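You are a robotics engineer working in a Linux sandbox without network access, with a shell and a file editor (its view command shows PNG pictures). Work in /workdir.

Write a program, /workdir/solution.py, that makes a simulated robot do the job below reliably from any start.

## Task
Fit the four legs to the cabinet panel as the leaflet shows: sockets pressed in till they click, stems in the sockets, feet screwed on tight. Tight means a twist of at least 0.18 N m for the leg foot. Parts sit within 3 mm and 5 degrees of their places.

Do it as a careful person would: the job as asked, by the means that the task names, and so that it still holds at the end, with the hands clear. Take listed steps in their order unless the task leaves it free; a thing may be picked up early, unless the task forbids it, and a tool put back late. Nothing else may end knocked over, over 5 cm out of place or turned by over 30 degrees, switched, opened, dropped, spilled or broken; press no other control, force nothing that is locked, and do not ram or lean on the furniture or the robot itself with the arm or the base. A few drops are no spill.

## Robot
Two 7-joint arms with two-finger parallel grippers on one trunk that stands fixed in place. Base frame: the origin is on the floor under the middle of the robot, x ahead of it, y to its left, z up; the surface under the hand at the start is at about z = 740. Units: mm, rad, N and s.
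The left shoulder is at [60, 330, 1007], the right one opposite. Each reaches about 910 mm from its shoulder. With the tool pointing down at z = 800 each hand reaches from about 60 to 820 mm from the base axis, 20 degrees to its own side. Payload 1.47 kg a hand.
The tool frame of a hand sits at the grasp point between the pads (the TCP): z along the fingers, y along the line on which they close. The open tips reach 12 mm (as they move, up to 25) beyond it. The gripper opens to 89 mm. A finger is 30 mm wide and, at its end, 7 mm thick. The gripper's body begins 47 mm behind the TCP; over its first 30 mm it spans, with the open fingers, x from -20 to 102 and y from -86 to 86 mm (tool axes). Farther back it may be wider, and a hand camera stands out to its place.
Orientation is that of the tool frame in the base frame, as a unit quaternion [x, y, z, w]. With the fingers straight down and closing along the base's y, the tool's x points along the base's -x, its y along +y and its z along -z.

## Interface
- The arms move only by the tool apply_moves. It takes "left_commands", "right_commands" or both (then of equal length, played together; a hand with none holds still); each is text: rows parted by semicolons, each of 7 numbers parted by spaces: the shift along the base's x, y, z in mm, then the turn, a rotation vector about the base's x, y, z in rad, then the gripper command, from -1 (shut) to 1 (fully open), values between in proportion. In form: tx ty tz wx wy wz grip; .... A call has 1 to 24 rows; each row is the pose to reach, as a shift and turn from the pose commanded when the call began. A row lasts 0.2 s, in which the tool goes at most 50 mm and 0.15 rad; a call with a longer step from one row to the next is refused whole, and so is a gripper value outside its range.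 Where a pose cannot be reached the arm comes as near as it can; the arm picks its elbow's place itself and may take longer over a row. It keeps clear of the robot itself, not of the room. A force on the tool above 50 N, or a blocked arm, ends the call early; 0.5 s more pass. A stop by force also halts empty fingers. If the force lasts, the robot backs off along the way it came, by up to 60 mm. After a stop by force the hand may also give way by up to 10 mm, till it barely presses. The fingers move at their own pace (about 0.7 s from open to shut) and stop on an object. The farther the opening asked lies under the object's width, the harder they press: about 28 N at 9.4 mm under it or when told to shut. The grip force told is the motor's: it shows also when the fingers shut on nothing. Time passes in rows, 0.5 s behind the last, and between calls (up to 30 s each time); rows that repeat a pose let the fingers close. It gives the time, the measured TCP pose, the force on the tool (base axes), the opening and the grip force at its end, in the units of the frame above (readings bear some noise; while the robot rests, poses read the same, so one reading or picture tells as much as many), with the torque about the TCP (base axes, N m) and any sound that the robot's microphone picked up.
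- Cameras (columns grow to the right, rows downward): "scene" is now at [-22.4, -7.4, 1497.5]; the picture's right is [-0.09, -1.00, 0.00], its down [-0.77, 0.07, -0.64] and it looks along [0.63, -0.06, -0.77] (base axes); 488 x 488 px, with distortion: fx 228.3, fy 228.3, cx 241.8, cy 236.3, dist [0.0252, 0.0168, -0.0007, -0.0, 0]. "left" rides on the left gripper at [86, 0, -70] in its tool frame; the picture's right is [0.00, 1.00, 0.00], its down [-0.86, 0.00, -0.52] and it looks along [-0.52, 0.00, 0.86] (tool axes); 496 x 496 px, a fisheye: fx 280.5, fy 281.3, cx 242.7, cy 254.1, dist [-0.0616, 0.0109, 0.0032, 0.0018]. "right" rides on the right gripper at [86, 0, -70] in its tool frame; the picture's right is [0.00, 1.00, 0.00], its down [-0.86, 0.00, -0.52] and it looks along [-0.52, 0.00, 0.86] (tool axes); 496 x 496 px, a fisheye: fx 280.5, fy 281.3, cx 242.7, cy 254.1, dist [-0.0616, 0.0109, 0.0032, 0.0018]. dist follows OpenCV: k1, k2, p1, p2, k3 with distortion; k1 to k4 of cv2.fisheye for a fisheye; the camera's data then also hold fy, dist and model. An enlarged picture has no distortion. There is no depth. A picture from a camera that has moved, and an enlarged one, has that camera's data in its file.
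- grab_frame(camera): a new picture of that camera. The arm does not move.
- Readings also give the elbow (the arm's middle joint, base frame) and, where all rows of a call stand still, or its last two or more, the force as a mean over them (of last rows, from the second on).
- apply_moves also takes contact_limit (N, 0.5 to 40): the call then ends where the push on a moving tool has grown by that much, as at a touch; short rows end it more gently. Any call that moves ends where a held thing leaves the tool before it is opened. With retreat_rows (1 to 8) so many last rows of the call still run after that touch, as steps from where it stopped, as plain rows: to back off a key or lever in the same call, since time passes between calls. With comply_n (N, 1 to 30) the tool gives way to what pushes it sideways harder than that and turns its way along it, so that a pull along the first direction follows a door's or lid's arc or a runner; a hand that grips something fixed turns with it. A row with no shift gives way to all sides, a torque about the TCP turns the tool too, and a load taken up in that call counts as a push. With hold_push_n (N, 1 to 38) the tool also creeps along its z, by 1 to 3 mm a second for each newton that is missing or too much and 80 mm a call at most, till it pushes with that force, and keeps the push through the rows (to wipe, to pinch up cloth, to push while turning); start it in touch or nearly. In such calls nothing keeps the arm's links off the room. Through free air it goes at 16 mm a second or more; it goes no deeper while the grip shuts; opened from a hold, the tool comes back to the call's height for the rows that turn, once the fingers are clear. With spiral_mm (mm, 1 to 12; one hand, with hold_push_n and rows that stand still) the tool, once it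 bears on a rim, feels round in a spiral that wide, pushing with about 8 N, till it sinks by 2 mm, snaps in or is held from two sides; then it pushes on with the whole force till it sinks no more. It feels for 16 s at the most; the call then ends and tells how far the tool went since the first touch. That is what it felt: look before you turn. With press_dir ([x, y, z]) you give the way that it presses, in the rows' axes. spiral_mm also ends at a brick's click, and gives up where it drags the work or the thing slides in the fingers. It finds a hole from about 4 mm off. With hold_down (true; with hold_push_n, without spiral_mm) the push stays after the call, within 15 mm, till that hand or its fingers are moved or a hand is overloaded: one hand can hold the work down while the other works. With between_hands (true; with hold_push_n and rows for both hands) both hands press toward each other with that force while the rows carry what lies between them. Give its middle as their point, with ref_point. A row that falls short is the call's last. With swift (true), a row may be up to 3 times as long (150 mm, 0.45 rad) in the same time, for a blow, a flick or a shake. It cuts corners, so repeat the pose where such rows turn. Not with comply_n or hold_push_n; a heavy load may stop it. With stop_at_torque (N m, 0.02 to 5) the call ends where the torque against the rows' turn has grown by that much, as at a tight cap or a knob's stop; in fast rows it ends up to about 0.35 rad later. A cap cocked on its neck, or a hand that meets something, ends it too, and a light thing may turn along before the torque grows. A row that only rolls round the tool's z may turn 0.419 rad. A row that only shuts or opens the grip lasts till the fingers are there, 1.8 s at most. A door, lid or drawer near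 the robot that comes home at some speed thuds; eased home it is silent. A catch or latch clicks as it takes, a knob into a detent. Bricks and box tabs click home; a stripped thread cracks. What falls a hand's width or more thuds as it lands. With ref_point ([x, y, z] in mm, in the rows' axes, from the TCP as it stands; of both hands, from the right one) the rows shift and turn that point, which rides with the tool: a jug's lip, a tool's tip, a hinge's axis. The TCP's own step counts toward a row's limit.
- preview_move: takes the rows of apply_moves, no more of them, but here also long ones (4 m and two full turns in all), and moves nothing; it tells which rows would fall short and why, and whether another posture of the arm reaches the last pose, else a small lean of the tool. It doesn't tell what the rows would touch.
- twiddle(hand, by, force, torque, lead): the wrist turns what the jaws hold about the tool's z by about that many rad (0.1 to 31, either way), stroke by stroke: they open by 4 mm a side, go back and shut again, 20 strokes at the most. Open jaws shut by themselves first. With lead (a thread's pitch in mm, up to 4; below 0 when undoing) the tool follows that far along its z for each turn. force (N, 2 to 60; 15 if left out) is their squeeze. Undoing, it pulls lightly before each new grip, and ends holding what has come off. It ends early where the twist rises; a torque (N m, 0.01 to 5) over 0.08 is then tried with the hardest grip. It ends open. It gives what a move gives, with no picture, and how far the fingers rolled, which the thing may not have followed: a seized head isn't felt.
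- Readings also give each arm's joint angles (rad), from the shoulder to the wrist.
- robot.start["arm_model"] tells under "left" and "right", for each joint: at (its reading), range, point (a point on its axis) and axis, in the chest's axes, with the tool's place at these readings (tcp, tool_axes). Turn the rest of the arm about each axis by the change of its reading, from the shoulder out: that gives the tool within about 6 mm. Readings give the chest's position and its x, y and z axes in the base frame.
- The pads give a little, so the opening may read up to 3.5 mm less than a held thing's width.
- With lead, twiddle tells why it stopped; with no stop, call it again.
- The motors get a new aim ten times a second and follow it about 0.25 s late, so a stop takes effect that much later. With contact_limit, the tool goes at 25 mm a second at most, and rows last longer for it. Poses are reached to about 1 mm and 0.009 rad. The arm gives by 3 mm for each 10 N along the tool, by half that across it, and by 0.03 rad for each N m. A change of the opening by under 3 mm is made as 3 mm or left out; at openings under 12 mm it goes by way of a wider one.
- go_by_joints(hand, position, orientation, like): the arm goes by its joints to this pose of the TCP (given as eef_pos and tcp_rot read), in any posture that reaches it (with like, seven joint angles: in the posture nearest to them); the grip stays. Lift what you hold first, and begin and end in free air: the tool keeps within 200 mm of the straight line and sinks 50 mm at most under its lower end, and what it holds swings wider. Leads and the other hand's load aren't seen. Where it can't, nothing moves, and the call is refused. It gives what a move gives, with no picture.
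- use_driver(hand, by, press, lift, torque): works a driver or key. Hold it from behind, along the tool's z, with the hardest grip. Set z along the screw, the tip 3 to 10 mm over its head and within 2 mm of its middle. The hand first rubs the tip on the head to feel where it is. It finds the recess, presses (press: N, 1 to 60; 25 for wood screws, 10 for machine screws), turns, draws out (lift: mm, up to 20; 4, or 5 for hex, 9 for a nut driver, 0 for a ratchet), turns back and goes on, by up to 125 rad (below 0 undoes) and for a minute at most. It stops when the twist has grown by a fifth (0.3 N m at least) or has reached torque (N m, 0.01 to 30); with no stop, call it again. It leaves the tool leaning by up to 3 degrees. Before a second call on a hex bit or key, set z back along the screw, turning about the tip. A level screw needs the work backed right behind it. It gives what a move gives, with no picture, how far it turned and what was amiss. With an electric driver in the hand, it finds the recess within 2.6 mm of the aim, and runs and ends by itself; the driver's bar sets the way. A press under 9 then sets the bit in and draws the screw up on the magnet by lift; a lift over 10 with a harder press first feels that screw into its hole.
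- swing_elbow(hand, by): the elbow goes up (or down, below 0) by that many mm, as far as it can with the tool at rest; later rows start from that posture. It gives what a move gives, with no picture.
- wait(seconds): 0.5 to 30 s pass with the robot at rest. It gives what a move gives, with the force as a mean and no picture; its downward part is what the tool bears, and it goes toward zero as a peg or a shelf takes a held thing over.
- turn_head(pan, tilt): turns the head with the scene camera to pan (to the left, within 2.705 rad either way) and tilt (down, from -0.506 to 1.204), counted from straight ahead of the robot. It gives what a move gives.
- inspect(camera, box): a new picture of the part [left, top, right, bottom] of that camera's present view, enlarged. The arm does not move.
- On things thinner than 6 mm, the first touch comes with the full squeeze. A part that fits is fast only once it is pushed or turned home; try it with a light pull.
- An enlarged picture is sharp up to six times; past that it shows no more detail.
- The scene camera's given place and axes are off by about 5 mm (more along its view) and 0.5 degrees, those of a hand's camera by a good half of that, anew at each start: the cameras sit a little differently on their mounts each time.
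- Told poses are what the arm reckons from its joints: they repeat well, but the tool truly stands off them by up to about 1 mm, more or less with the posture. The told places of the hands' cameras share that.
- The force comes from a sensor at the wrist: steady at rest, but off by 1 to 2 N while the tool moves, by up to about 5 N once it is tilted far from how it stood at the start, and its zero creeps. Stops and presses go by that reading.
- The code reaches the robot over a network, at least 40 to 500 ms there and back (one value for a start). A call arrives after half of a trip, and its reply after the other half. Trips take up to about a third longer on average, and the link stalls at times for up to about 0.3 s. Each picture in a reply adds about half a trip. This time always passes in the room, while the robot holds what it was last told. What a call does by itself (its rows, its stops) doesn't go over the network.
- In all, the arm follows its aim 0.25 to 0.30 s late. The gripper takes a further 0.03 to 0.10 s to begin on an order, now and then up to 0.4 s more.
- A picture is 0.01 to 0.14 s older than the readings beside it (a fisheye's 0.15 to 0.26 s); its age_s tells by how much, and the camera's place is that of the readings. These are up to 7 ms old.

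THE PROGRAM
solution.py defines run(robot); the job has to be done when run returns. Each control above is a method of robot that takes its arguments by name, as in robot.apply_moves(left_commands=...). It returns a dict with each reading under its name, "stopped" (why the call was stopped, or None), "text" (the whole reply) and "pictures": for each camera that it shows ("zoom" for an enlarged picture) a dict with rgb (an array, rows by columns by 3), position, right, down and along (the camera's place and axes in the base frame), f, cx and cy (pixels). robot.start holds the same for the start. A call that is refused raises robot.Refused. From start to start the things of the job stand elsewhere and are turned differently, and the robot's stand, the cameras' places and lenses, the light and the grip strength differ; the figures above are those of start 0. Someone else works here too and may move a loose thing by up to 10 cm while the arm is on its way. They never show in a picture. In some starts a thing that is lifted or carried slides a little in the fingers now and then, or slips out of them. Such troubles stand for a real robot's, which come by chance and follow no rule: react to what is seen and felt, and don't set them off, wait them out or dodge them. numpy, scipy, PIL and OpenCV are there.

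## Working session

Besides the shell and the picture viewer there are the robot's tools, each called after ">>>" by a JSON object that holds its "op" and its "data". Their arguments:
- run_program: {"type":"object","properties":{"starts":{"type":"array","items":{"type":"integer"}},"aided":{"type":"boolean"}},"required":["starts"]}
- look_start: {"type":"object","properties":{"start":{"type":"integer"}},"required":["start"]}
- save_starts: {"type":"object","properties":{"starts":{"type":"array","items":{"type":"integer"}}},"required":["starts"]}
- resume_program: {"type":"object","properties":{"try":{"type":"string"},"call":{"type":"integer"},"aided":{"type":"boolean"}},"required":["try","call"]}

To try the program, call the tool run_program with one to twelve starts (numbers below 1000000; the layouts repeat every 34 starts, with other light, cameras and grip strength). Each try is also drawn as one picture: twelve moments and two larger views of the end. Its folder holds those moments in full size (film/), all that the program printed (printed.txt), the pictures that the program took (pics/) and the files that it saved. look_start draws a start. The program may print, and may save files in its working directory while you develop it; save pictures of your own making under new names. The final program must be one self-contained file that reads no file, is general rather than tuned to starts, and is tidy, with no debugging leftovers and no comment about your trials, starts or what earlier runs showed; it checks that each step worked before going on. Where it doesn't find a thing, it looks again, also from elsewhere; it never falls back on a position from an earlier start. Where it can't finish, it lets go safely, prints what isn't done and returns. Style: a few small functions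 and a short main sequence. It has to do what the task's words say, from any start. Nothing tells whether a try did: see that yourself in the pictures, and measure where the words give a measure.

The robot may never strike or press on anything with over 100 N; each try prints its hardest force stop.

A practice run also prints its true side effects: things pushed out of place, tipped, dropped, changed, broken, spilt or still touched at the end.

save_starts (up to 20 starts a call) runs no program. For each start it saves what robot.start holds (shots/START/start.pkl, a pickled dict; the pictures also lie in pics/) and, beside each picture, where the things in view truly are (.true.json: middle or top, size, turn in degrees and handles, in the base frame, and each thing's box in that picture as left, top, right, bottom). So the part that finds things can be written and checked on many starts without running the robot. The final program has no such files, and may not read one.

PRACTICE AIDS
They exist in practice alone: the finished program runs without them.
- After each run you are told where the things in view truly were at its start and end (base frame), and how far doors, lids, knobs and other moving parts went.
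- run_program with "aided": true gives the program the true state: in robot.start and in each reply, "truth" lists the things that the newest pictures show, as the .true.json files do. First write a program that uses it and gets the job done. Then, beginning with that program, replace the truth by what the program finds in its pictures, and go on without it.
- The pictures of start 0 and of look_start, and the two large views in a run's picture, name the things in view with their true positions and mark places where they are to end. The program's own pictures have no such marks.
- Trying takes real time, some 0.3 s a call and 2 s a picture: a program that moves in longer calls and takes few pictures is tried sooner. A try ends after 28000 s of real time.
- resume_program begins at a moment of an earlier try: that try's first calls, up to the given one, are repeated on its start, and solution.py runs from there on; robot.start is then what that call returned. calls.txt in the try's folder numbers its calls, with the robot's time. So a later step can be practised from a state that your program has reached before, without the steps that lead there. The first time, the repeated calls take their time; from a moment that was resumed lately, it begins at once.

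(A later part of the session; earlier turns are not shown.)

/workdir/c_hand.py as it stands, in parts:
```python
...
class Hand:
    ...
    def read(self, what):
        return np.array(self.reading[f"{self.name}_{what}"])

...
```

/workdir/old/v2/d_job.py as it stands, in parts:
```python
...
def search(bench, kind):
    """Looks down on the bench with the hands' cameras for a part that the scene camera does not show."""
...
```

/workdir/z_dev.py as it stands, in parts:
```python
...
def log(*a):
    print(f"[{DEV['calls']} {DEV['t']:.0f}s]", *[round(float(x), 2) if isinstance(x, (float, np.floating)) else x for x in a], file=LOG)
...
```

>>> {"op": "run_program", "data": {"starts": [50,51,52,53,37,42,45,46,48,49,77,81], "aided": true}}

```text
start 50: the program ran to its end; ended at 1302 s after 647 calls; force stops 0; side effects: none; picture: runs/025_start50/film.png
truly, at the start (base frame, mm): leg stem middle [857.0, -301.0, 790.0], turned 178.0 degrees; leg stem middle [726.0, -334.0, 790.0], turned 92.0 degrees; leg stem middle [451.0, -312.0, 790.0], turned 126.0 degrees; leg stem middle [798.0, -320.0, 790.0], turned 1.0 degrees; leg socket middle [569.0, 301.0, 757.0], turned 130.0 degrees; leg foot middle [442.0, -197.0, 755.0], turned 63.0 degrees; leg socket middle [721.0, 430.0, 757.0], turned -169.0 degrees; leg foot middle [468.0, -457.0, 755.0], turned 172.0 degrees; leg socket middle [714.0, 241.0, 757.0], turned -54.0 degrees; leg foot middle [549.0, -379.0, 755.0], turned -62.0 degrees; leg socket middle [486.0, 221.0, 757.0], turned -86.0 degrees; leg foot middle [771.0, -448.0, 755.0], turned 156.0 degrees
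truly, at the end (base frame, mm): leg stem middle [690.0, 90.0, 825.0], turned -152.0 degrees; leg stem middle [540.0, -190.0, 825.0], turned 88.0 degrees; leg stem middle [690.0, -190.0, 825.0], turned 147.0 degrees; leg stem middle [540.0, 90.0, 825.0], turned 28.0 degrees; leg socket middle [540.0, 90.0, 778.0], turned 90.0 degrees; leg foot middle [690.0, 90.0, 875.0], turned -143.0 degrees; leg socket middle [540.0, -190.0, 778.0], turned 90.0 degrees; leg foot middle [539.0, -190.0, 876.0], turned -149.0 degrees; leg socket middle [690.0, 90.0, 778.0], turned -90.0 degrees; leg foot middle [690.0, -190.0, 875.0], turned -37.0 degrees; leg socket middle [690.0, -190.0, 778.0], turned 90.0 degrees; leg foot middle [540.0, 90.0, 875.0], turned -140.0 degrees
Trying again: test drop.
Trying again: test drop.
Trying again: the grip missed the socket.
Trying again: test drop.
Trying again: test drop.

start 51: the program ran to its end; ended at 1454 s after 751 calls; force stops 0; side effects: none; picture: runs/025_start51/film.png
truly, at the start (base frame, mm): leg stem middle [553.0, -188.0, 790.0], turned -31.0 degrees; leg stem middle [620.0, -406.0, 790.0], turned 105.0 degrees; leg stem middle [647.0, -300.0, 790.0], turned 65.0 degrees; leg stem middle [719.0, -304.0, 790.0], turned 78.0 degrees; leg socket middle [533.0, 405.0, 757.0], turned 69.0 degrees; leg foot middle [452.0, -173.0, 755.0], turned 149.0 degrees; leg socket middle [491.0, 532.0, 757.0], turned -152.0 degrees; leg foot middle [504.0, -272.0, 755.0], turned 102.0 degrees; leg socket middle [656.0, 377.0, 757.0], turned 114.0 degrees; leg foot middle [434.0, 34.0, 755.0], turned -70.0 degrees; leg socket middle [764.0, 519.0, 757.0], turned -159.0 degrees; leg foot middle [664.0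, -173.0, 755.0], turned -155.0 degrees
truly, at the end (base frame, mm): leg stem middle [690.0, -40.0, 825.0], turned -32.0 degrees; leg stem middle [540.0, 240.0, 825.0], turned -153.0 degrees; leg stem middle [540.0, -40.0, 825.0], turned 87.0 degrees; leg stem middle [690.0, 240.0, 825.0], turned 147.0 degrees; leg socket middle [540.0, 240.0, 778.0], turned 90.0 degrees; leg foot middle [690.0, 240.0, 875.0], turned -168.0 degrees; leg socket middle [540.0, -40.0, 778.0], turned -90.0 degrees; leg foot middle [690.0, -40.0, 875.0], turned 122.0 degrees; leg socket middle [690.0, 240.0, 778.0], turned 90.0 degrees; leg foot middle [540.0, 240.0, 875.0], turned 81.0 degrees; leg socket middle [690.0, -40.0, 778.0], turned 90.0 degrees; leg foot middle [540.0, -40.0, 875.0], turned -31.0 degrees
Trying again: the grip missed the socket.
Trying again: test drop.
Trying again: test drop.
Trying again: test drop.
Trying again: test drop.
Trying again: the foot did not go home.
Trying again: test drop.

start 52: the program ran to its end; ended at 826 s after 438 calls; force stops 0; side effects: none; picture: runs/025_start52/film.png
truly, at the start (base frame, mm): leg stem middle [826.0, -353.0, 790.0], turned 55.0 degrees; leg stem middle [559.0, -323.0, 790.0], turned -67.0 degrees; leg stem middle [731.0, -234.0, 790.0], turned -140.0 degrees; leg stem middle [461.0, -309.0, 790.0], turned 60.0 degrees; leg socket middle [473.0, 333.0, 757.0], turned 141.0 degrees; leg foot middle [486.0, -435.0, 755.0], turned 156.0 degrees; leg socket middle [727.0, 419.0, 757.0], turned -1.0 degrees; leg foot middle [680.0, -373.0, 755.0], turned 27.0 degrees; leg socket middle [549.0, 563.0, 757.0], turned 150.0 degrees; leg foot middle [476.0, -195.0, 755.0], turned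 -14.0 degrees; leg socket middle [776.0, 326.0, 757.0], turned -75.0 degrees; leg foot middle [445.0, -33.0, 755.0], turned 92.0 degrees
truly, at the end (base frame, mm): leg stem middle [806.0, 191.0, 757.0], turned -55.0 degrees; leg stem middle [540.0, -90.0, 825.0], turned -31.0 degrees; leg stem middle [690.0, 190.0, 825.0], turned 30.0 degrees; leg stem middle [690.0, -90.0, 825.0], turned 90.0 degrees; leg socket middle [690.0, 190.0, 778.0], turned 90.0 degrees; leg foot middle [486.0, -435.0, 755.0], turned 156.0 degrees; leg socket middle [540.0, 190.0, 778.0], turned -90.0 degrees; leg foot middle [680.0, -373.0, 755.0], turned 27.0 degrees; leg socket middle [540.0, -90.0, 778.0], turned 90.0 degrees; leg foot middle [476.0, -195.0, 755.0], turned -14.0 degrees; leg socket middle [690.0, -90.0, 778.0], turned -90.0 degrees; leg foot middle [445.0, -33.0, 755.0], turned 92.0 degrees
Trying again: the grip missed the socket.
Trying again: test drop.
Trying again: test drop.
Trying again: test drop.
Trying again: test drop.
Trying again: no stem can be gripped.
Trying again: no stem can be gripped.
Trying again: no stem can be gripped.
Trying again: no stem can be gripped.
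Trying again: no stem can be gripped.
Trying again: no stem can be gripped.
Trying again: no stem can be gripped.
Trying again: no stem can be gripped.
Not done: a stem could not be brought to its place. Still to fit: 0 x socket, 1 x stem, 4 x foot

start 53: the program ran to its end; ended at 1289 s after 631 calls; force stops 0; side effects: none; picture: runs/025_start53/film.png
truly, at the start (base frame, mm): leg stem middle [464.0, 241.0, 790.0], turned 2.0 degrees; leg stem middle [575.0, -23.0, 790.0], turned 1.0 degrees; leg stem middle [835.0, 25.0, 790.0], turned -26.0 degrees; leg stem middle [826.0, -107.0, 790.0], turned 129.0 degrees; leg socket middle [472.0, 524.0, 757.0], turned 155.0 degrees; leg foot middle [462.0, -74.0, 755.0], turned 85.0 degrees; leg socket middle [475.0, 620.0, 757.0], turned -149.0 degrees; leg foot middle [594.0, -222.0, 755.0], turned -106.0 degrees; leg socket middle [719.0, 546.0, 757.0], turned 21.0 degrees; leg foot middle [570.0, -118.0, 755.0], turned -99.0 degrees; leg socket middle [610.0, 572.0, 757.0], turned 132.0 degrees; leg foot middle [439.0, 129.0, 755.0], turned -63.0 degrees
truly, at the end (base frame, mm): leg stem middle [690.0, 390.0, 825.0], turned 27.0 degrees; leg stem middle [540.0, 110.0, 825.0], turned 27.0 degrees; leg stem middle [540.0, 390.0, 825.0], turned 27.0 degrees; leg stem middle [690.0, 110.0, 825.0], turned -153.0 degrees; leg socket middle [690.0, 390.0, 778.0], turned 90.0 degrees; leg foot middle [540.0, 390.0, 875.0], turned 148.0 degrees; leg socket middle [690.0, 110.0, 778.0], turned 90.0 degrees; leg foot middle [540.0, 110.0, 875.0], turned -71.0 degrees; leg socket middle [540.0, 390.0, 778.0], turned 90.0 degrees; leg foot middle [690.0, 110.0, 875.0], turned -64.0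 degrees; leg socket middle [540.0, 110.0, 778.0], turned 90.0 degrees; leg foot middle [690.0, 390.0, 875.0], turned 115.0 degrees
Trying again: test drop.
Trying again: test drop.
Trying again: test drop.
Trying again: test drop.

start 37: the program ran to its end; ended at 961 s after 460 calls; force stops 0; side effects: none; picture: runs/025_start37/film.png
truly, at the start (base frame, mm): leg stem middle [521.0, -326.0, 790.0], turned 143.0 degrees; leg stem middle [851.0, -195.0, 790.0], turned -62.0 degrees; leg stem middle [880.0, -314.0, 790.0], turned -105.0 degrees; leg stem middle [508.0, -390.0, 790.0], turned 115.0 degrees; leg socket middle [731.0, 337.0, 757.0], turned 108.0 degrees; leg foot middle [597.0, -248.0, 755.0], turned -49.0 degrees; leg socket middle [481.0, 336.0, 757.0], turned 88.0 degrees; leg foot middle [445.0, -100.0, 755.0], turned -9.0 degrees; leg socket middle [634.0, 329.0, 757.0], turned -98.0 degrees; leg foot middle [699.0, -303.0, 755.0], turned 26.0 degrees; leg socket middle [724.0, 450.0, 757.0], turned -94.0 degrees; leg foot middle [465.0, -226.0, 755.0], turned -1.0 degrees
truly, at the end (base frame, mm): leg stem middle [689.0, 190.0, 825.0], turned -150.0 degrees; leg stem middle [784.0, -97.0, 757.0], turned -176.0 degrees; leg stem middle [540.0, -90.0, 825.0], turned -30.0 degrees; leg stem middle [690.0, -90.0, 825.0], turned 150.0 degrees; leg socket middle [540.0, 190.0, 778.0], turned 90.0 degrees; leg foot middle [614.0, -391.0, 755.0], turned -155.0 degrees; leg socket middle [690.0, 190.0, 778.0], turned 90.0 degrees; leg foot middle [445.0, -100.0, 755.0], turned -9.0 degrees; leg socket middle [690.0, -90.0, 778.0], turned 90.0 degrees; leg foot middle [699.0, -303.0, 755.0], turned 26.0 degrees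; leg socket middle [540.0, -90.0, 778.0], turned -90.0 degrees; leg foot middle [465.0, -226.0, 755.0], turned -1.0 degrees
Trying again: the grip missed the socket.
Trying again: test drop.
Trying again: test drop.
Trying again: no stem can be gripped.
Trying again: no stem can be gripped.
Trying again: no stem can be gripped.
Trying again: no stem can be gripped.
Trying again: no stem can be gripped.
Trying again: no stem can be gripped.
Trying again: no stem can be gripped.
Trying again: no stem can be gripped.
Not done: a stem could not be brought to its place. Still to fit: 0 x socket, 1 x stem, 4 x foot

start 42: the program ran to its end; ended at 2158 s after 916 calls; force stops 0; side effects: none; picture: runs/025_start42/film.png
truly, at the start (base frame, mm): leg stem middle [704.0, -233.0, 790.0], turned 172.0 degrees; leg stem middle [727.0, -420.0, 790.0], turned -48.0 degrees; leg stem middle [645.0, -238.0, 790.0], turned -133.0 degrees; leg stem middle [575.0, -227.0, 790.0], turned 124.0 degrees; leg socket middle [769.0, 301.0, 757.0], turned -99.0 degrees; leg foot middle [509.0, -425.0, 755.0], turned -38.0 degrees; leg socket middle [515.0, 339.0, 757.0], turned -1.0 degrees; leg foot middle [781.0, -260.0, 755.0], turned -165.0 degrees; leg socket middle [454.0, 236.0, 758.0], turned 139.0 degrees; leg foot middle [461.0, -38.0, 755.0], turned -28.0 degrees; leg socket middle [602.0, 428.0, 757.0], turned 38.0 degrees; leg foot middle [604.0, -347.0, 755.0], turned 151.0 degrees
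truly, at the end (base frame, mm): leg stem middle [638.0, 316.0, 759.0], turned 145.0 degrees; leg stem middle [540.0, 190.0, 825.0], turned -31.0 degrees; leg stem middle [540.0, -90.0, 825.0], turned -93.0 degrees; leg stem middle [690.0, -90.0, 825.0], turned 148.0 degrees; leg socket middle [690.0, 190.0, 778.0], turned -90.0 degrees; leg foot middle [555.0, -360.0, 755.0], turned -38.0 degrees; leg socket middle [690.0, -90.0, 778.0], turned -90.0 degrees; leg foot middle [628.0, 377.0, 765.0], turned -172.0 degrees; leg socket middle [540.0, -90.0, 778.0], turned 90.0 degrees; leg foot middle [540.0, -90.0, 875.0], turned -2.0 degrees; leg socket middle [540.0, 190.0, 778.0], turned 90.0 degrees; leg foot middle [690.0, -90.0, 875.0], turned -179.0 degrees
Trying again: test drop.
Trying again: test drop.
Trying again: test drop.
Trying again: test drop.
Trying again: the grip missed the foot.
Trying again: test drop.
Trying again: the right hand fell short of its aim.
Trying again: test drop.
Trying again: the right hand was stopped: stopped in row 21 (right hand): the held thing left the tool; the commanded pose is now the measured one.
Trying again: the right hand was stopped: stopped in row 6 (right hand): the held thing left the tool; the commanded pose is now the measured one.
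Trying again: the foot is not as it was.
Trying again: the foot did not go in.
Trying again: the left hand was stopped: stopped in row 24 (left hand): the held thing left the tool; the commanded pose is now the measured one.
Trying again: the foot has rolled away.
Not done: a foot could not be brought to its place. Still to fit: 0 x socket, 0 x stem, 2 x foot

start 45: the program ran to its end; ended at 1828 s after 795 calls; force stops 0; side effects: leg stem1 on the floor; picture: runs/025_start45/film.png
truly, at the start (base frame, mm): leg stem middle [553.0, -391.0, 790.0], turned 73.0 degrees; leg stem middle [550.0, -485.0, 790.0], turned -96.0 degrees; leg stem middle [895.0, -390.0, 790.0], turned 176.0 degrees; leg stem middle [752.0, -290.0, 790.0], turned -130.0 degrees; leg socket middle [476.0, 240.0, 757.0], turned -170.0 degrees; leg foot middle [417.0, -186.0, 755.0], turned -69.0 degrees; leg socket middle [543.0, 500.0, 757.0], turned -21.0 degrees; leg foot middle [615.0, -305.0, 755.0], turned 28.0 degrees; leg socket middle [569.0, 297.0, 757.0], turned -1.0 degrees; leg foot middle [729.0, -400.0, 755.0], turned -89.0 degrees; leg socket middle [666.0, 297.0, 757.0], turned 99.0 degrees; leg foot middle [467.0, -303.0, 755.0], turned 67.0 degrees
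truly, at the end (base frame, mm): leg stem middle [540.0, -139.0, 825.0], turned 150.0 degrees; leg stem middle [996.0, 294.0, 17.0], turned 22.0 degrees; leg stem middle [540.0, 140.0, 825.0], turned 150.0 degrees; leg stem middle [690.0, -140.0, 825.0], turned -90.0 degrees; leg socket middle [690.0, -140.0, 778.0], turned 90.0 degrees; leg foot middle [417.0, -186.0, 755.0], turned -69.0 degrees; leg socket middle [540.0, -140.0, 778.0], turned -90.0 degrees; leg foot middle [615.0, -305.0, 755.0], turned 28.0 degrees; leg socket middle [540.0, 140.0, 778.0], turned 90.0 degrees; leg foot middle [729.0, -400.0, 755.0], turned -89.0 degrees; leg socket middle [690.0, 140.0, 778.0], turned 90.0 degrees; leg foot middle [467.0, -303.0, 755.0], turned 67.0 degrees
Trying again: test drop.
Trying again: test drop.
Trying again: test drop.
Trying again: test drop.
Trying again: no further stem was found.
Trying again: no further stem was found.
Trying again: no further stem was found.
Trying again: no further stem was found.
Trying again: no further stem was found.
Trying again: no further stem was found.
Trying again: no further stem was found.
Trying again: no further stem was found.
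Not done: a stem could not be brought to its place. Still to fit: 0 x socket, 1 x stem, 4 x foot

start 46: the program ran to its end; ended at 1274 s after 656 calls; force stops 0; side effects: leg stem1 on the floor; picture: runs/025_start46/film.png
truly, at the start (base frame, mm): leg stem middle [714.0, -393.0, 790.0], turned 12.0 degrees; leg stem middle [490.0, -424.0, 790.0], turned -87.0 degrees; leg stem middle [770.0, -459.0, 790.0], turned -105.0 degrees; leg stem middle [648.0, -292.0, 790.0], turned -41.0 degrees; leg socket middle [485.0, 224.0, 757.0], turned 32.0 degrees; leg foot middle [450.0, -240.0, 755.0], turned 99.0 degrees; leg socket middle [521.0, 392.0, 757.0], turned 149.0 degrees; leg foot middle [555.0, -537.0, 755.0], turned -177.0 degrees; leg socket middle [671.0, 294.0, 757.0], turned 93.0 degrees; leg foot middle [870.0, -305.0, 755.0], turned -119.0 degrees; leg socket middle [595.0, 259.0, 757.0], turned 87.0 degrees; leg foot middle [589.0, -402.0, 755.0], turned 145.0 degrees
truly, at the end (base frame, mm): leg stem middle [540.0, -190.0, 825.0], turned 30.0 degrees; leg stem middle [-1011.0, -2713.0, 17.0], turned -114.0 degrees; leg stem middle [540.0, 90.0, 825.0], turned -30.0 degrees; leg stem middle [690.0, -189.0, 825.0], turned -30.0 degrees; leg socket middle [690.0, -190.0, 778.0], turned -90.0 degrees; leg foot middle [428.0, -235.0, 755.0], turned 78.0 degrees; leg socket middle [540.0, -190.0, 777.0], turned 90.0 degrees; leg foot middle [555.0, -537.0, 755.0], turned -177.0 degrees; leg socket middle [540.0, 90.0, 778.0], turned 90.0 degrees; leg foot middle [870.0, -305.0, 755.0], turned -119.0 degrees; leg socket middle [690.0, 90.0, 778.0], turned 90.0 degrees; leg foot middle [589.0, -402.0, 755.0], turned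 145.0 degrees
Trying again: test drop.
Trying again: test drop.
Trying again: test drop.
Trying again: no further stem was found.
Trying again: no further stem was found.
Trying again: no stem can be gripped.
Trying again: no stem can be gripped.
Trying again: no stem can be gripped.
Trying again: no stem can be gripped.
Trying again: no stem can be gripped.
Trying again: no stem can be gripped.
Trying again: no stem can be gripped.
Not done: a stem could not be brought to its place. Still to fit: 0 x socket, 1 x stem, 4 x foot

start 48: the program ran to its end; ended at 2029 s after 839 calls; force stops 0; side effects: leg socket0 on the floor; picture: runs/025_start48/film.png
truly, at the start (base frame, mm): leg stem middle [645.0, -181.0, 790.0], turned -76.0 degrees; leg stem middle [654.0, -390.0, 790.0], turned 5.0 degrees; leg stem middle [724.0, -448.0, 790.0], turned 145.0 degrees; leg stem middle [755.0, -266.0, 790.0], turned -142.0 degrees; leg socket middle [454.0, 431.0, 757.0], turned -155.0 degrees; leg foot middle [493.0, -340.0, 755.0], turned -99.0 degrees; leg socket middle [673.0, 415.0, 757.0], turned -132.0 degrees; leg foot middle [661.0, -313.0, 755.0], turned -7.0 degrees; leg socket middle [576.0, 355.0, 757.0], turned 117.0 degrees; leg foot middle [554.0, -239.0, 755.0], turned 121.0 degrees; leg socket middle [636.0, 525.0, 757.0], turned 45.0 degrees; leg foot middle [465.0, -225.0, 755.0], turned -92.0 degrees
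truly, at the end (base frame, mm): leg stem middle [645.0, -181.0, 790.0], turned -76.0 degrees; leg stem middle [654.0, -390.0, 790.0], turned 5.0 degrees; leg stem middle [724.0, -448.0, 790.0], turned 145.0 degrees; leg stem middle [755.0, -266.0, 790.0], turned -142.0 degrees; leg socket middle [673.0, -14.0, 23.0], turned 30.0 degrees; leg foot middle [493.0, -340.0, 755.0], turned -99.0 degrees; leg socket middle [540.0, 190.0, 778.0], turned -90.0 degrees; leg foot middle [661.0, -313.0, 755.0], turned -7.0 degrees; leg socket middle [690.0, 190.0, 778.0], turned 90.0 degrees; leg foot middle [554.0, -239.0, 755.0], turned 121.0 degrees; leg socket middle [540.0, -90.0, 778.0], turned 90.0 degrees; leg foot middle [465.0, -225.0, 755.0], turned -92.0 degrees
Trying again: test drop.
Trying again: no further socket was found.
Trying again: no further socket was found.
Trying again: no further socket was found.
Trying again: no further socket was found.
Trying again: no further socket was found.
Trying again: no further socket was found.
Trying again: no further socket was found.
Trying again: no further socket was found.
Trying again: no further socket was found.
Not done: a socket could not be brought to its place. Still to fit: 1 x socket, 4 x stem, 4 x foot

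start 49: the program ran to its end; ended at 1624 s after 667 calls; force stops 0; side effects: none; picture: runs/025_start49/film.png
truly, at the start (base frame, mm): leg stem middle [519.0, -286.0, 790.0], turned -59.0 degrees; leg stem middle [457.0, -274.0, 790.0], turned 161.0 degrees; leg stem middle [524.0, -148.0, 790.0], turned 72.0 degrees; leg stem middle [591.0, -172.0, 790.0], turned 22.0 degrees; leg socket middle [443.0, 227.0, 757.0], turned -137.0 degrees; leg foot middle [431.0, -17.0, 755.0], turned 75.0 degrees; leg socket middle [552.0, 457.0, 757.0], turned -36.0 degrees; leg foot middle [832.0, -142.0, 755.0], turned -29.0 degrees; leg socket middle [651.0, 572.0, 757.0], turned -14.0 degrees; leg foot middle [720.0, -192.0, 755.0], turned -57.0 degrees; leg socket middle [666.0, 444.0, 757.0], turned -169.0 degrees; leg foot middle [445.0, -155.0, 755.0], turned -130.0 degrees
truly, at the end (base frame, mm): leg stem middle [690.0, 10.0, 825.0], turned -32.0 degrees; leg stem middle [540.0, 290.0, 825.0], turned -153.0 degrees; leg stem middle [690.0, 290.0, 825.0], turned 27.0 degrees; leg stem middle [540.0, 10.0, 825.0], turned 29.0 degrees; leg socket middle [540.0, 10.0, 778.0], turned 90.0 degrees; leg foot middle [690.0, 290.0, 875.0], turned -33.0 degrees; leg socket middle [690.0, 290.0, 778.0], turned -90.0 degrees; leg foot middle [690.0, 10.0, 875.0], turned -30.0 degrees; leg socket middle [690.0, 10.0, 778.0], turned -90.0 degrees; leg foot middle [539.0, 10.0, 876.0], turned -33.0 degrees; leg socket middle [540.0, 290.0, 778.0], turned -90.0 degrees; leg foot middle [540.0, 290.0, 875.0], turned -75.0 degrees
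Trying again: test drop.
Trying again: test drop.
Trying again: test drop.
Trying again: test drop.

start 77: the program ran to its end; ended at 1580 s after 787 calls; force stops 0; side effects: none; picture: runs/025_start77/film.png
truly, at the start (base frame, mm): leg stem middle [635.0, -180.0, 790.0], turned 102.0 degrees; leg stem middle [685.0, -381.0, 790.0], turned 60.0 degrees; leg stem middle [858.0, -185.0, 790.0], turned -118.0 degrees; leg stem middle [454.0, -377.0, 790.0], turned -70.0 degrees; leg socket middle [468.0, 414.0, 757.0], turned 60.0 degrees; leg foot middle [455.0, 91.0, 755.0], turned -163.0 degrees; leg socket middle [662.0, 564.0, 757.0], turned 68.0 degrees; leg foot middle [752.0, -169.0, 755.0], turned 177.0 degrees; leg socket middle [452.0, 235.0, 758.0], turned -145.0 degrees; leg foot middle [479.0, -198.0, 755.0], turned 117.0 degrees; leg socket middle [603.0, 417.0, 757.0], turned 78.0 degrees; leg foot middle [767.0, -361.0, 755.0], turned -76.0 degrees
truly, at the end (base frame, mm): leg stem middle [690.0, -40.0, 825.0], turned 88.0 degrees; leg stem middle [690.0, 240.0, 825.0], turned 148.0 degrees; leg stem middle [540.0, 240.0, 825.0], turned -153.0 degrees; leg stem middle [540.0, -40.0, 825.0], turned -33.0 degrees; leg socket middle [540.0, 240.0, 778.0], turned 90.0 degrees; leg foot middle [690.0, 240.0, 875.0], turned -165.0 degrees; leg socket middle [540.0, -40.0, 778.0], turned 90.0 degrees; leg foot middle [690.0, -40.0, 875.0], turned 165.0 degrees; leg socket middle [690.0, -40.0, 778.0], turned -90.0 degrees; leg foot middle [540.0, 240.0, 875.0], turned 172.0 degrees; leg socket middle [690.0, 240.0, 778.0], turned 90.0 degrees; leg foot middle [540.0, -40.0, 875.0], turned -17.0 degrees
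Trying again: test drop.
Trying again: the right hand was stopped: stopped in row 6 (right hand): the held thing left the tool; the commanded pose is now the measured one.
Trying again: test drop.
Trying again: test drop.
Trying again: test drop.
Trying again: test drop.
Trying again: the grip missed the foot.
Trying again: the grip missed the foot.

start 81: the program ran to its end; ended at 2409 s after 1208 calls; force stops 0; side effects: leg foot2 on the floor; picture: runs/025_start81/film.png
truly, at the start (base frame, mm): leg stem middle [614.0, -232.0, 790.0], turned 86.0 degrees; leg stem middle [566.0, -349.0, 790.0], turned -66.0 degrees; leg stem middle [476.0, -315.0, 790.0], turned -177.0 degrees; leg stem middle [707.0, -287.0, 790.0], turned 109.0 degrees; leg socket middle [591.0, 300.0, 757.0], turned -168.0 degrees; leg foot middle [543.0, -461.0, 755.0], turned 166.0 degrees; leg socket middle [605.0, 404.0, 757.0], turned 122.0 degrees; leg foot middle [456.0, -191.0, 755.0], turned 69.0 degrees; leg socket middle [488.0, 515.0, 757.0], turned 166.0 degrees; leg foot middle [436.0, -72.0, 755.0], turned 75.0 degrees; leg socket middle [713.0, 290.0, 757.0], turned 150.0 degrees; leg foot middle [847.0, -441.0, 755.0], turned 132.0 degrees
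truly, at the end (base frame, mm): leg stem middle [690.0, -140.0, 825.0], turned 87.0 degrees; leg stem middle [690.0, 140.0, 825.0], turned -153.0 degrees; leg stem middle [540.0, 140.0, 825.0], turned -149.0 degrees; leg stem middle [540.0, -140.0, 825.0], turned 147.0 degrees; leg socket middle [540.0, 140.0, 778.0], turned -90.0 degrees; leg foot middle [690.0, -140.0, 875.0], turned -150.0 degrees; leg socket middle [540.0, -140.0, 778.0], turned 90.0 degrees; leg foot middle [690.0, 140.0, 875.0], turned 25.0 degrees; leg socket middle [690.0, -140.0, 778.0], turned 90.0 degrees; leg foot middle [666.0, -179.0, 15.0], turned -47.0 degrees; leg socket middle [690.0, 140.0, 778.0], turned 90.0 degrees; leg foot middle [540.0, -140.0, 875.0], turned 166.0 degrees
Trying again: a move of the left hand was refused: row 1 steps farther than a row can; nothing moved.
Trying again: the left hand was stopped: stopped in row 7 (left hand): the force on the tool changed by as much as was asked; the commanded pose now lies on the row's line, as far along as the tool got.
Trying again: test drop.
Trying again: test drop.
Trying again: test drop.
Trying again: test drop.
Trying again: no further foot was found.
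Trying again: no further foot was found.
Trying again: no further foot was found.
Trying again: no further foot was found.
Trying again: no further foot was found.
Trying again: no further foot was found.
Trying again: no further foot was found.
Trying again: no further foot was found.
Not done: a foot could not be brought to its place. Still to fit: 0 x socket, 0 x stem, 1 x foot
```

```bash
cd /workdir && cat > tmp/dr.py <<'EOF'
import glob,re,sys
for f in sorted(glob.glob('runs/'+sys.argv[1]+'*/log.txt')):
    L=open(f).read().split('\n')
    for i,l in enumerate(L):
        m=re.search(r'TEST DROP (\w+) \[(.*?)\] (\d+) (\d+)',l); nat='held thing left' in l and 'TROUBLE' in l
        if m or nat:
            mv=[x for x in L[:i] if 'MOVE' in x][-1]
            s=next((x for x in L[i:] if 'SURVEY' in x),'')
            u=s.split('unknown:')[-1].replace('.0','').replace("'",'')
            print(f[5:-8].replace('_start',':'), mv.split('MOVE')[1].split('[')[0][1:].strip(), mv.split()[-1], (' '.join('%d'%float(v) for v in m[2].split())+f' {m[3]}/{m[4]}') if m else 'NAT '+re.search(r' [lr] (\[.*?\])',L[i-1])[1], '->',u[:110])
EOF
python3 tmp/dr.py 025
```

```text
025:37 right stem fit 621 -186 849 16/26 ->  [(ste, [593, -239, 757], 90), (foo, [586, -283, 755], 0)]
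025:37 right stem relay 799 -157 865 8/27 ->  [(ste, [784, -97, 757], 90)]
025:42 left socket fit 528 259 809 11/19 ->  [(soc, [498, 309, 759], 35)]
025:42 left socket fit 589 382 777 7/23 ->  [(soc, [588, 387, 757], 0)]
025:42 right stem fit 539 -90 895 25/25 ->  [(ste, [552, -91, 812], 90)]
025:42 right stem relay 615 -10 875 28/28 ->  [(ste, [617, -12, 820], 0)]
025:42 right foot fit 579 -175 859 12/23 ->  [(foo, [555, -360, 755], 0), (foo, [618, -242, 755], 180)]
025:42 right foot relay 620 -295 804 11/30 ->  [(foo, [555, -360, 755], 0), (foo, [619, -282, 755], 180)]
025:42 right foot relay NAT [649.9, -269.6, 813.2] ->  [(foo, [555, -360, 755], 0), (foo, [636, -204, 755], 180)]
025:42 right foot relay NAT [644.7, -211.9, 841.7] ->  [(foo, [555, -360, 755], 0), (foo, [634, -193, 755], 180)]
025:42 left foot relay NAT [620.5, 343.7, 846.9] -> 
025:45 right socket fit 579 55 809 18/35 ->  [(soc, [577, 56, 787], 0)]
025:45 right socket fit 630 -36 807 11/21 ->  [(soc, [628, -38, 787], 0)]
025:45 right stem fit 542 -27 886 35/48 ->  [(ste, [992, 292, 17], 90)]
025:45 right stem relay 613 -420 845 24/25 ->  [(ste, [996, 294, 17], 90), (ste, [619, -418, 790], 0)]
025:46 right socket fit 687 -184 837 35/37 ->  [(soc, [700, -162, 787], 0)]
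025:46 right socket fit 694 -179 823 6/9 ->  [(soc, [689, -190, 787], 2)]
025:46 right stem fit 510 -216 946 18/41 ->  [(ste, [-812, -2257, 17], 90), (foo, [428, -235, 755], 0)]
025:48 left socket fit 495 178 829 21/41 ->  [(soc, [673, -14, 23], 92)]
025:49 left stem fit 578 -4 866 14/37 ->  [(ste, [612, 39, 787], 90)]
025:49 right stem relay 536 -158 816 14/18 ->  [(ste, [537, -157, 790], 0)]
025:49 left foot fit 607 193 837 26/37 ->  [(foo, [573, 129, 785], 180)]
025:49 left foot fit 631 401 816 7/22 ->  [(foo, [628, 400, 755], 0)]
025:50 right socket fit 488 214 785 4/37 ->  [(soc, [490, 218, 757], 0)]
025:50 right socket fit 688 -191 837 36/36 ->  [(soc, [691, -167, 787], 0)]
025:50 left stem fit 689 88 895 16/16 ->  [(ste, [690, 90, 825], 0)]
025:50 right foot fit 688 -191 941 25/25 ->  [(foo, [690, -190, 888], 0)]
025:51 left socket fit 539 239 837 17/17 ->  [(soc, [540, 240, 786], 1)]
025:51 right stem fit 552 -188 810 3/21 ->  [(ste, [555, -188, 790], 0)]
025:51 right stem fit 689 -40 894 21/21 ->  [(ste, [690, -40, 825], 0)]
025:51 left foot fit 438 37 783 4/31 ->  [(foo, [440, 41, 755], 0)]
025:51 right foot fit 673 -118 872 10/21 ->  [(foo, [735, -178, 755], 180)]
025:52 right socket fit 640 -11 807 7/15 ->  [(soc, [629, -7, 789], 35)]
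025:52 left socket relay 614 -10 842 14/15 ->  [(soc, [593, -37, 787], 0)]
025:52 right stem fit 697 -117 866 14/18 ->  [(ste, [565, -236, 757], 90)]
025:52 left stem fit 687 185 895 19/21 ->  [(ste, [806, 191, 757], 90)]
025:53 left socket fit 570 470 805 12/20 ->  [(soc, [585, 508, 757], 0)]
025:53 left socket fit 671 505 804 8/22 ->  [(soc, [682, 510, 757], 0)]
025:53 left stem fit 555 347 864 16/21 ->  [(ste, [561, 267, 787], 90)]
025:53 right stem relay 593 142 919 15/31 ->  [(ste, [667, 180, 787], 90)]
025:77 left socket fit 490 358 788 8/19 ->  [(soc, [491, 357, 757], 0)]
025:77 right socket fit NAT [621.5, 34.1, 831.8] ->  [(soc, [618, 39, 787], 0)]
025:77 right socket fit 662 -9 807 11/17 ->  [(soc, [662, -11, 787], 0)]
025:77 right stem fit 480 -275 820 11/30 ->  [(ste, [480, -275, 790], 0)]
025:77 left stem fit 678 209 867 17/21 ->  [(ste, [698, 120, 787], 90)]
025:77 right foot fit 739 -322 775 7/34 ->  [(foo, [738, -311, 755], 0)]
025:81 left socket fit 702 223 805 17/17 ->  [(soc, [709, 266, 757], 0)]
025:81 left socket fit 594 307 777 10/42 ->  [(soc, [592, 311, 757], 0)]
025:81 left stem fit 628 -6 838 6/19 ->  [(ste, [673, 56, 787], 90)]
025:81 left foot fit 645 104 907 25/31 ->  [(foo, [666, -179, 15], 180)]
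025:81 left foot fit 646 79 890 30/37 ->  [(foo, [631, 133, 785], 180), (foo, [666, -179, 15], 180)]
```

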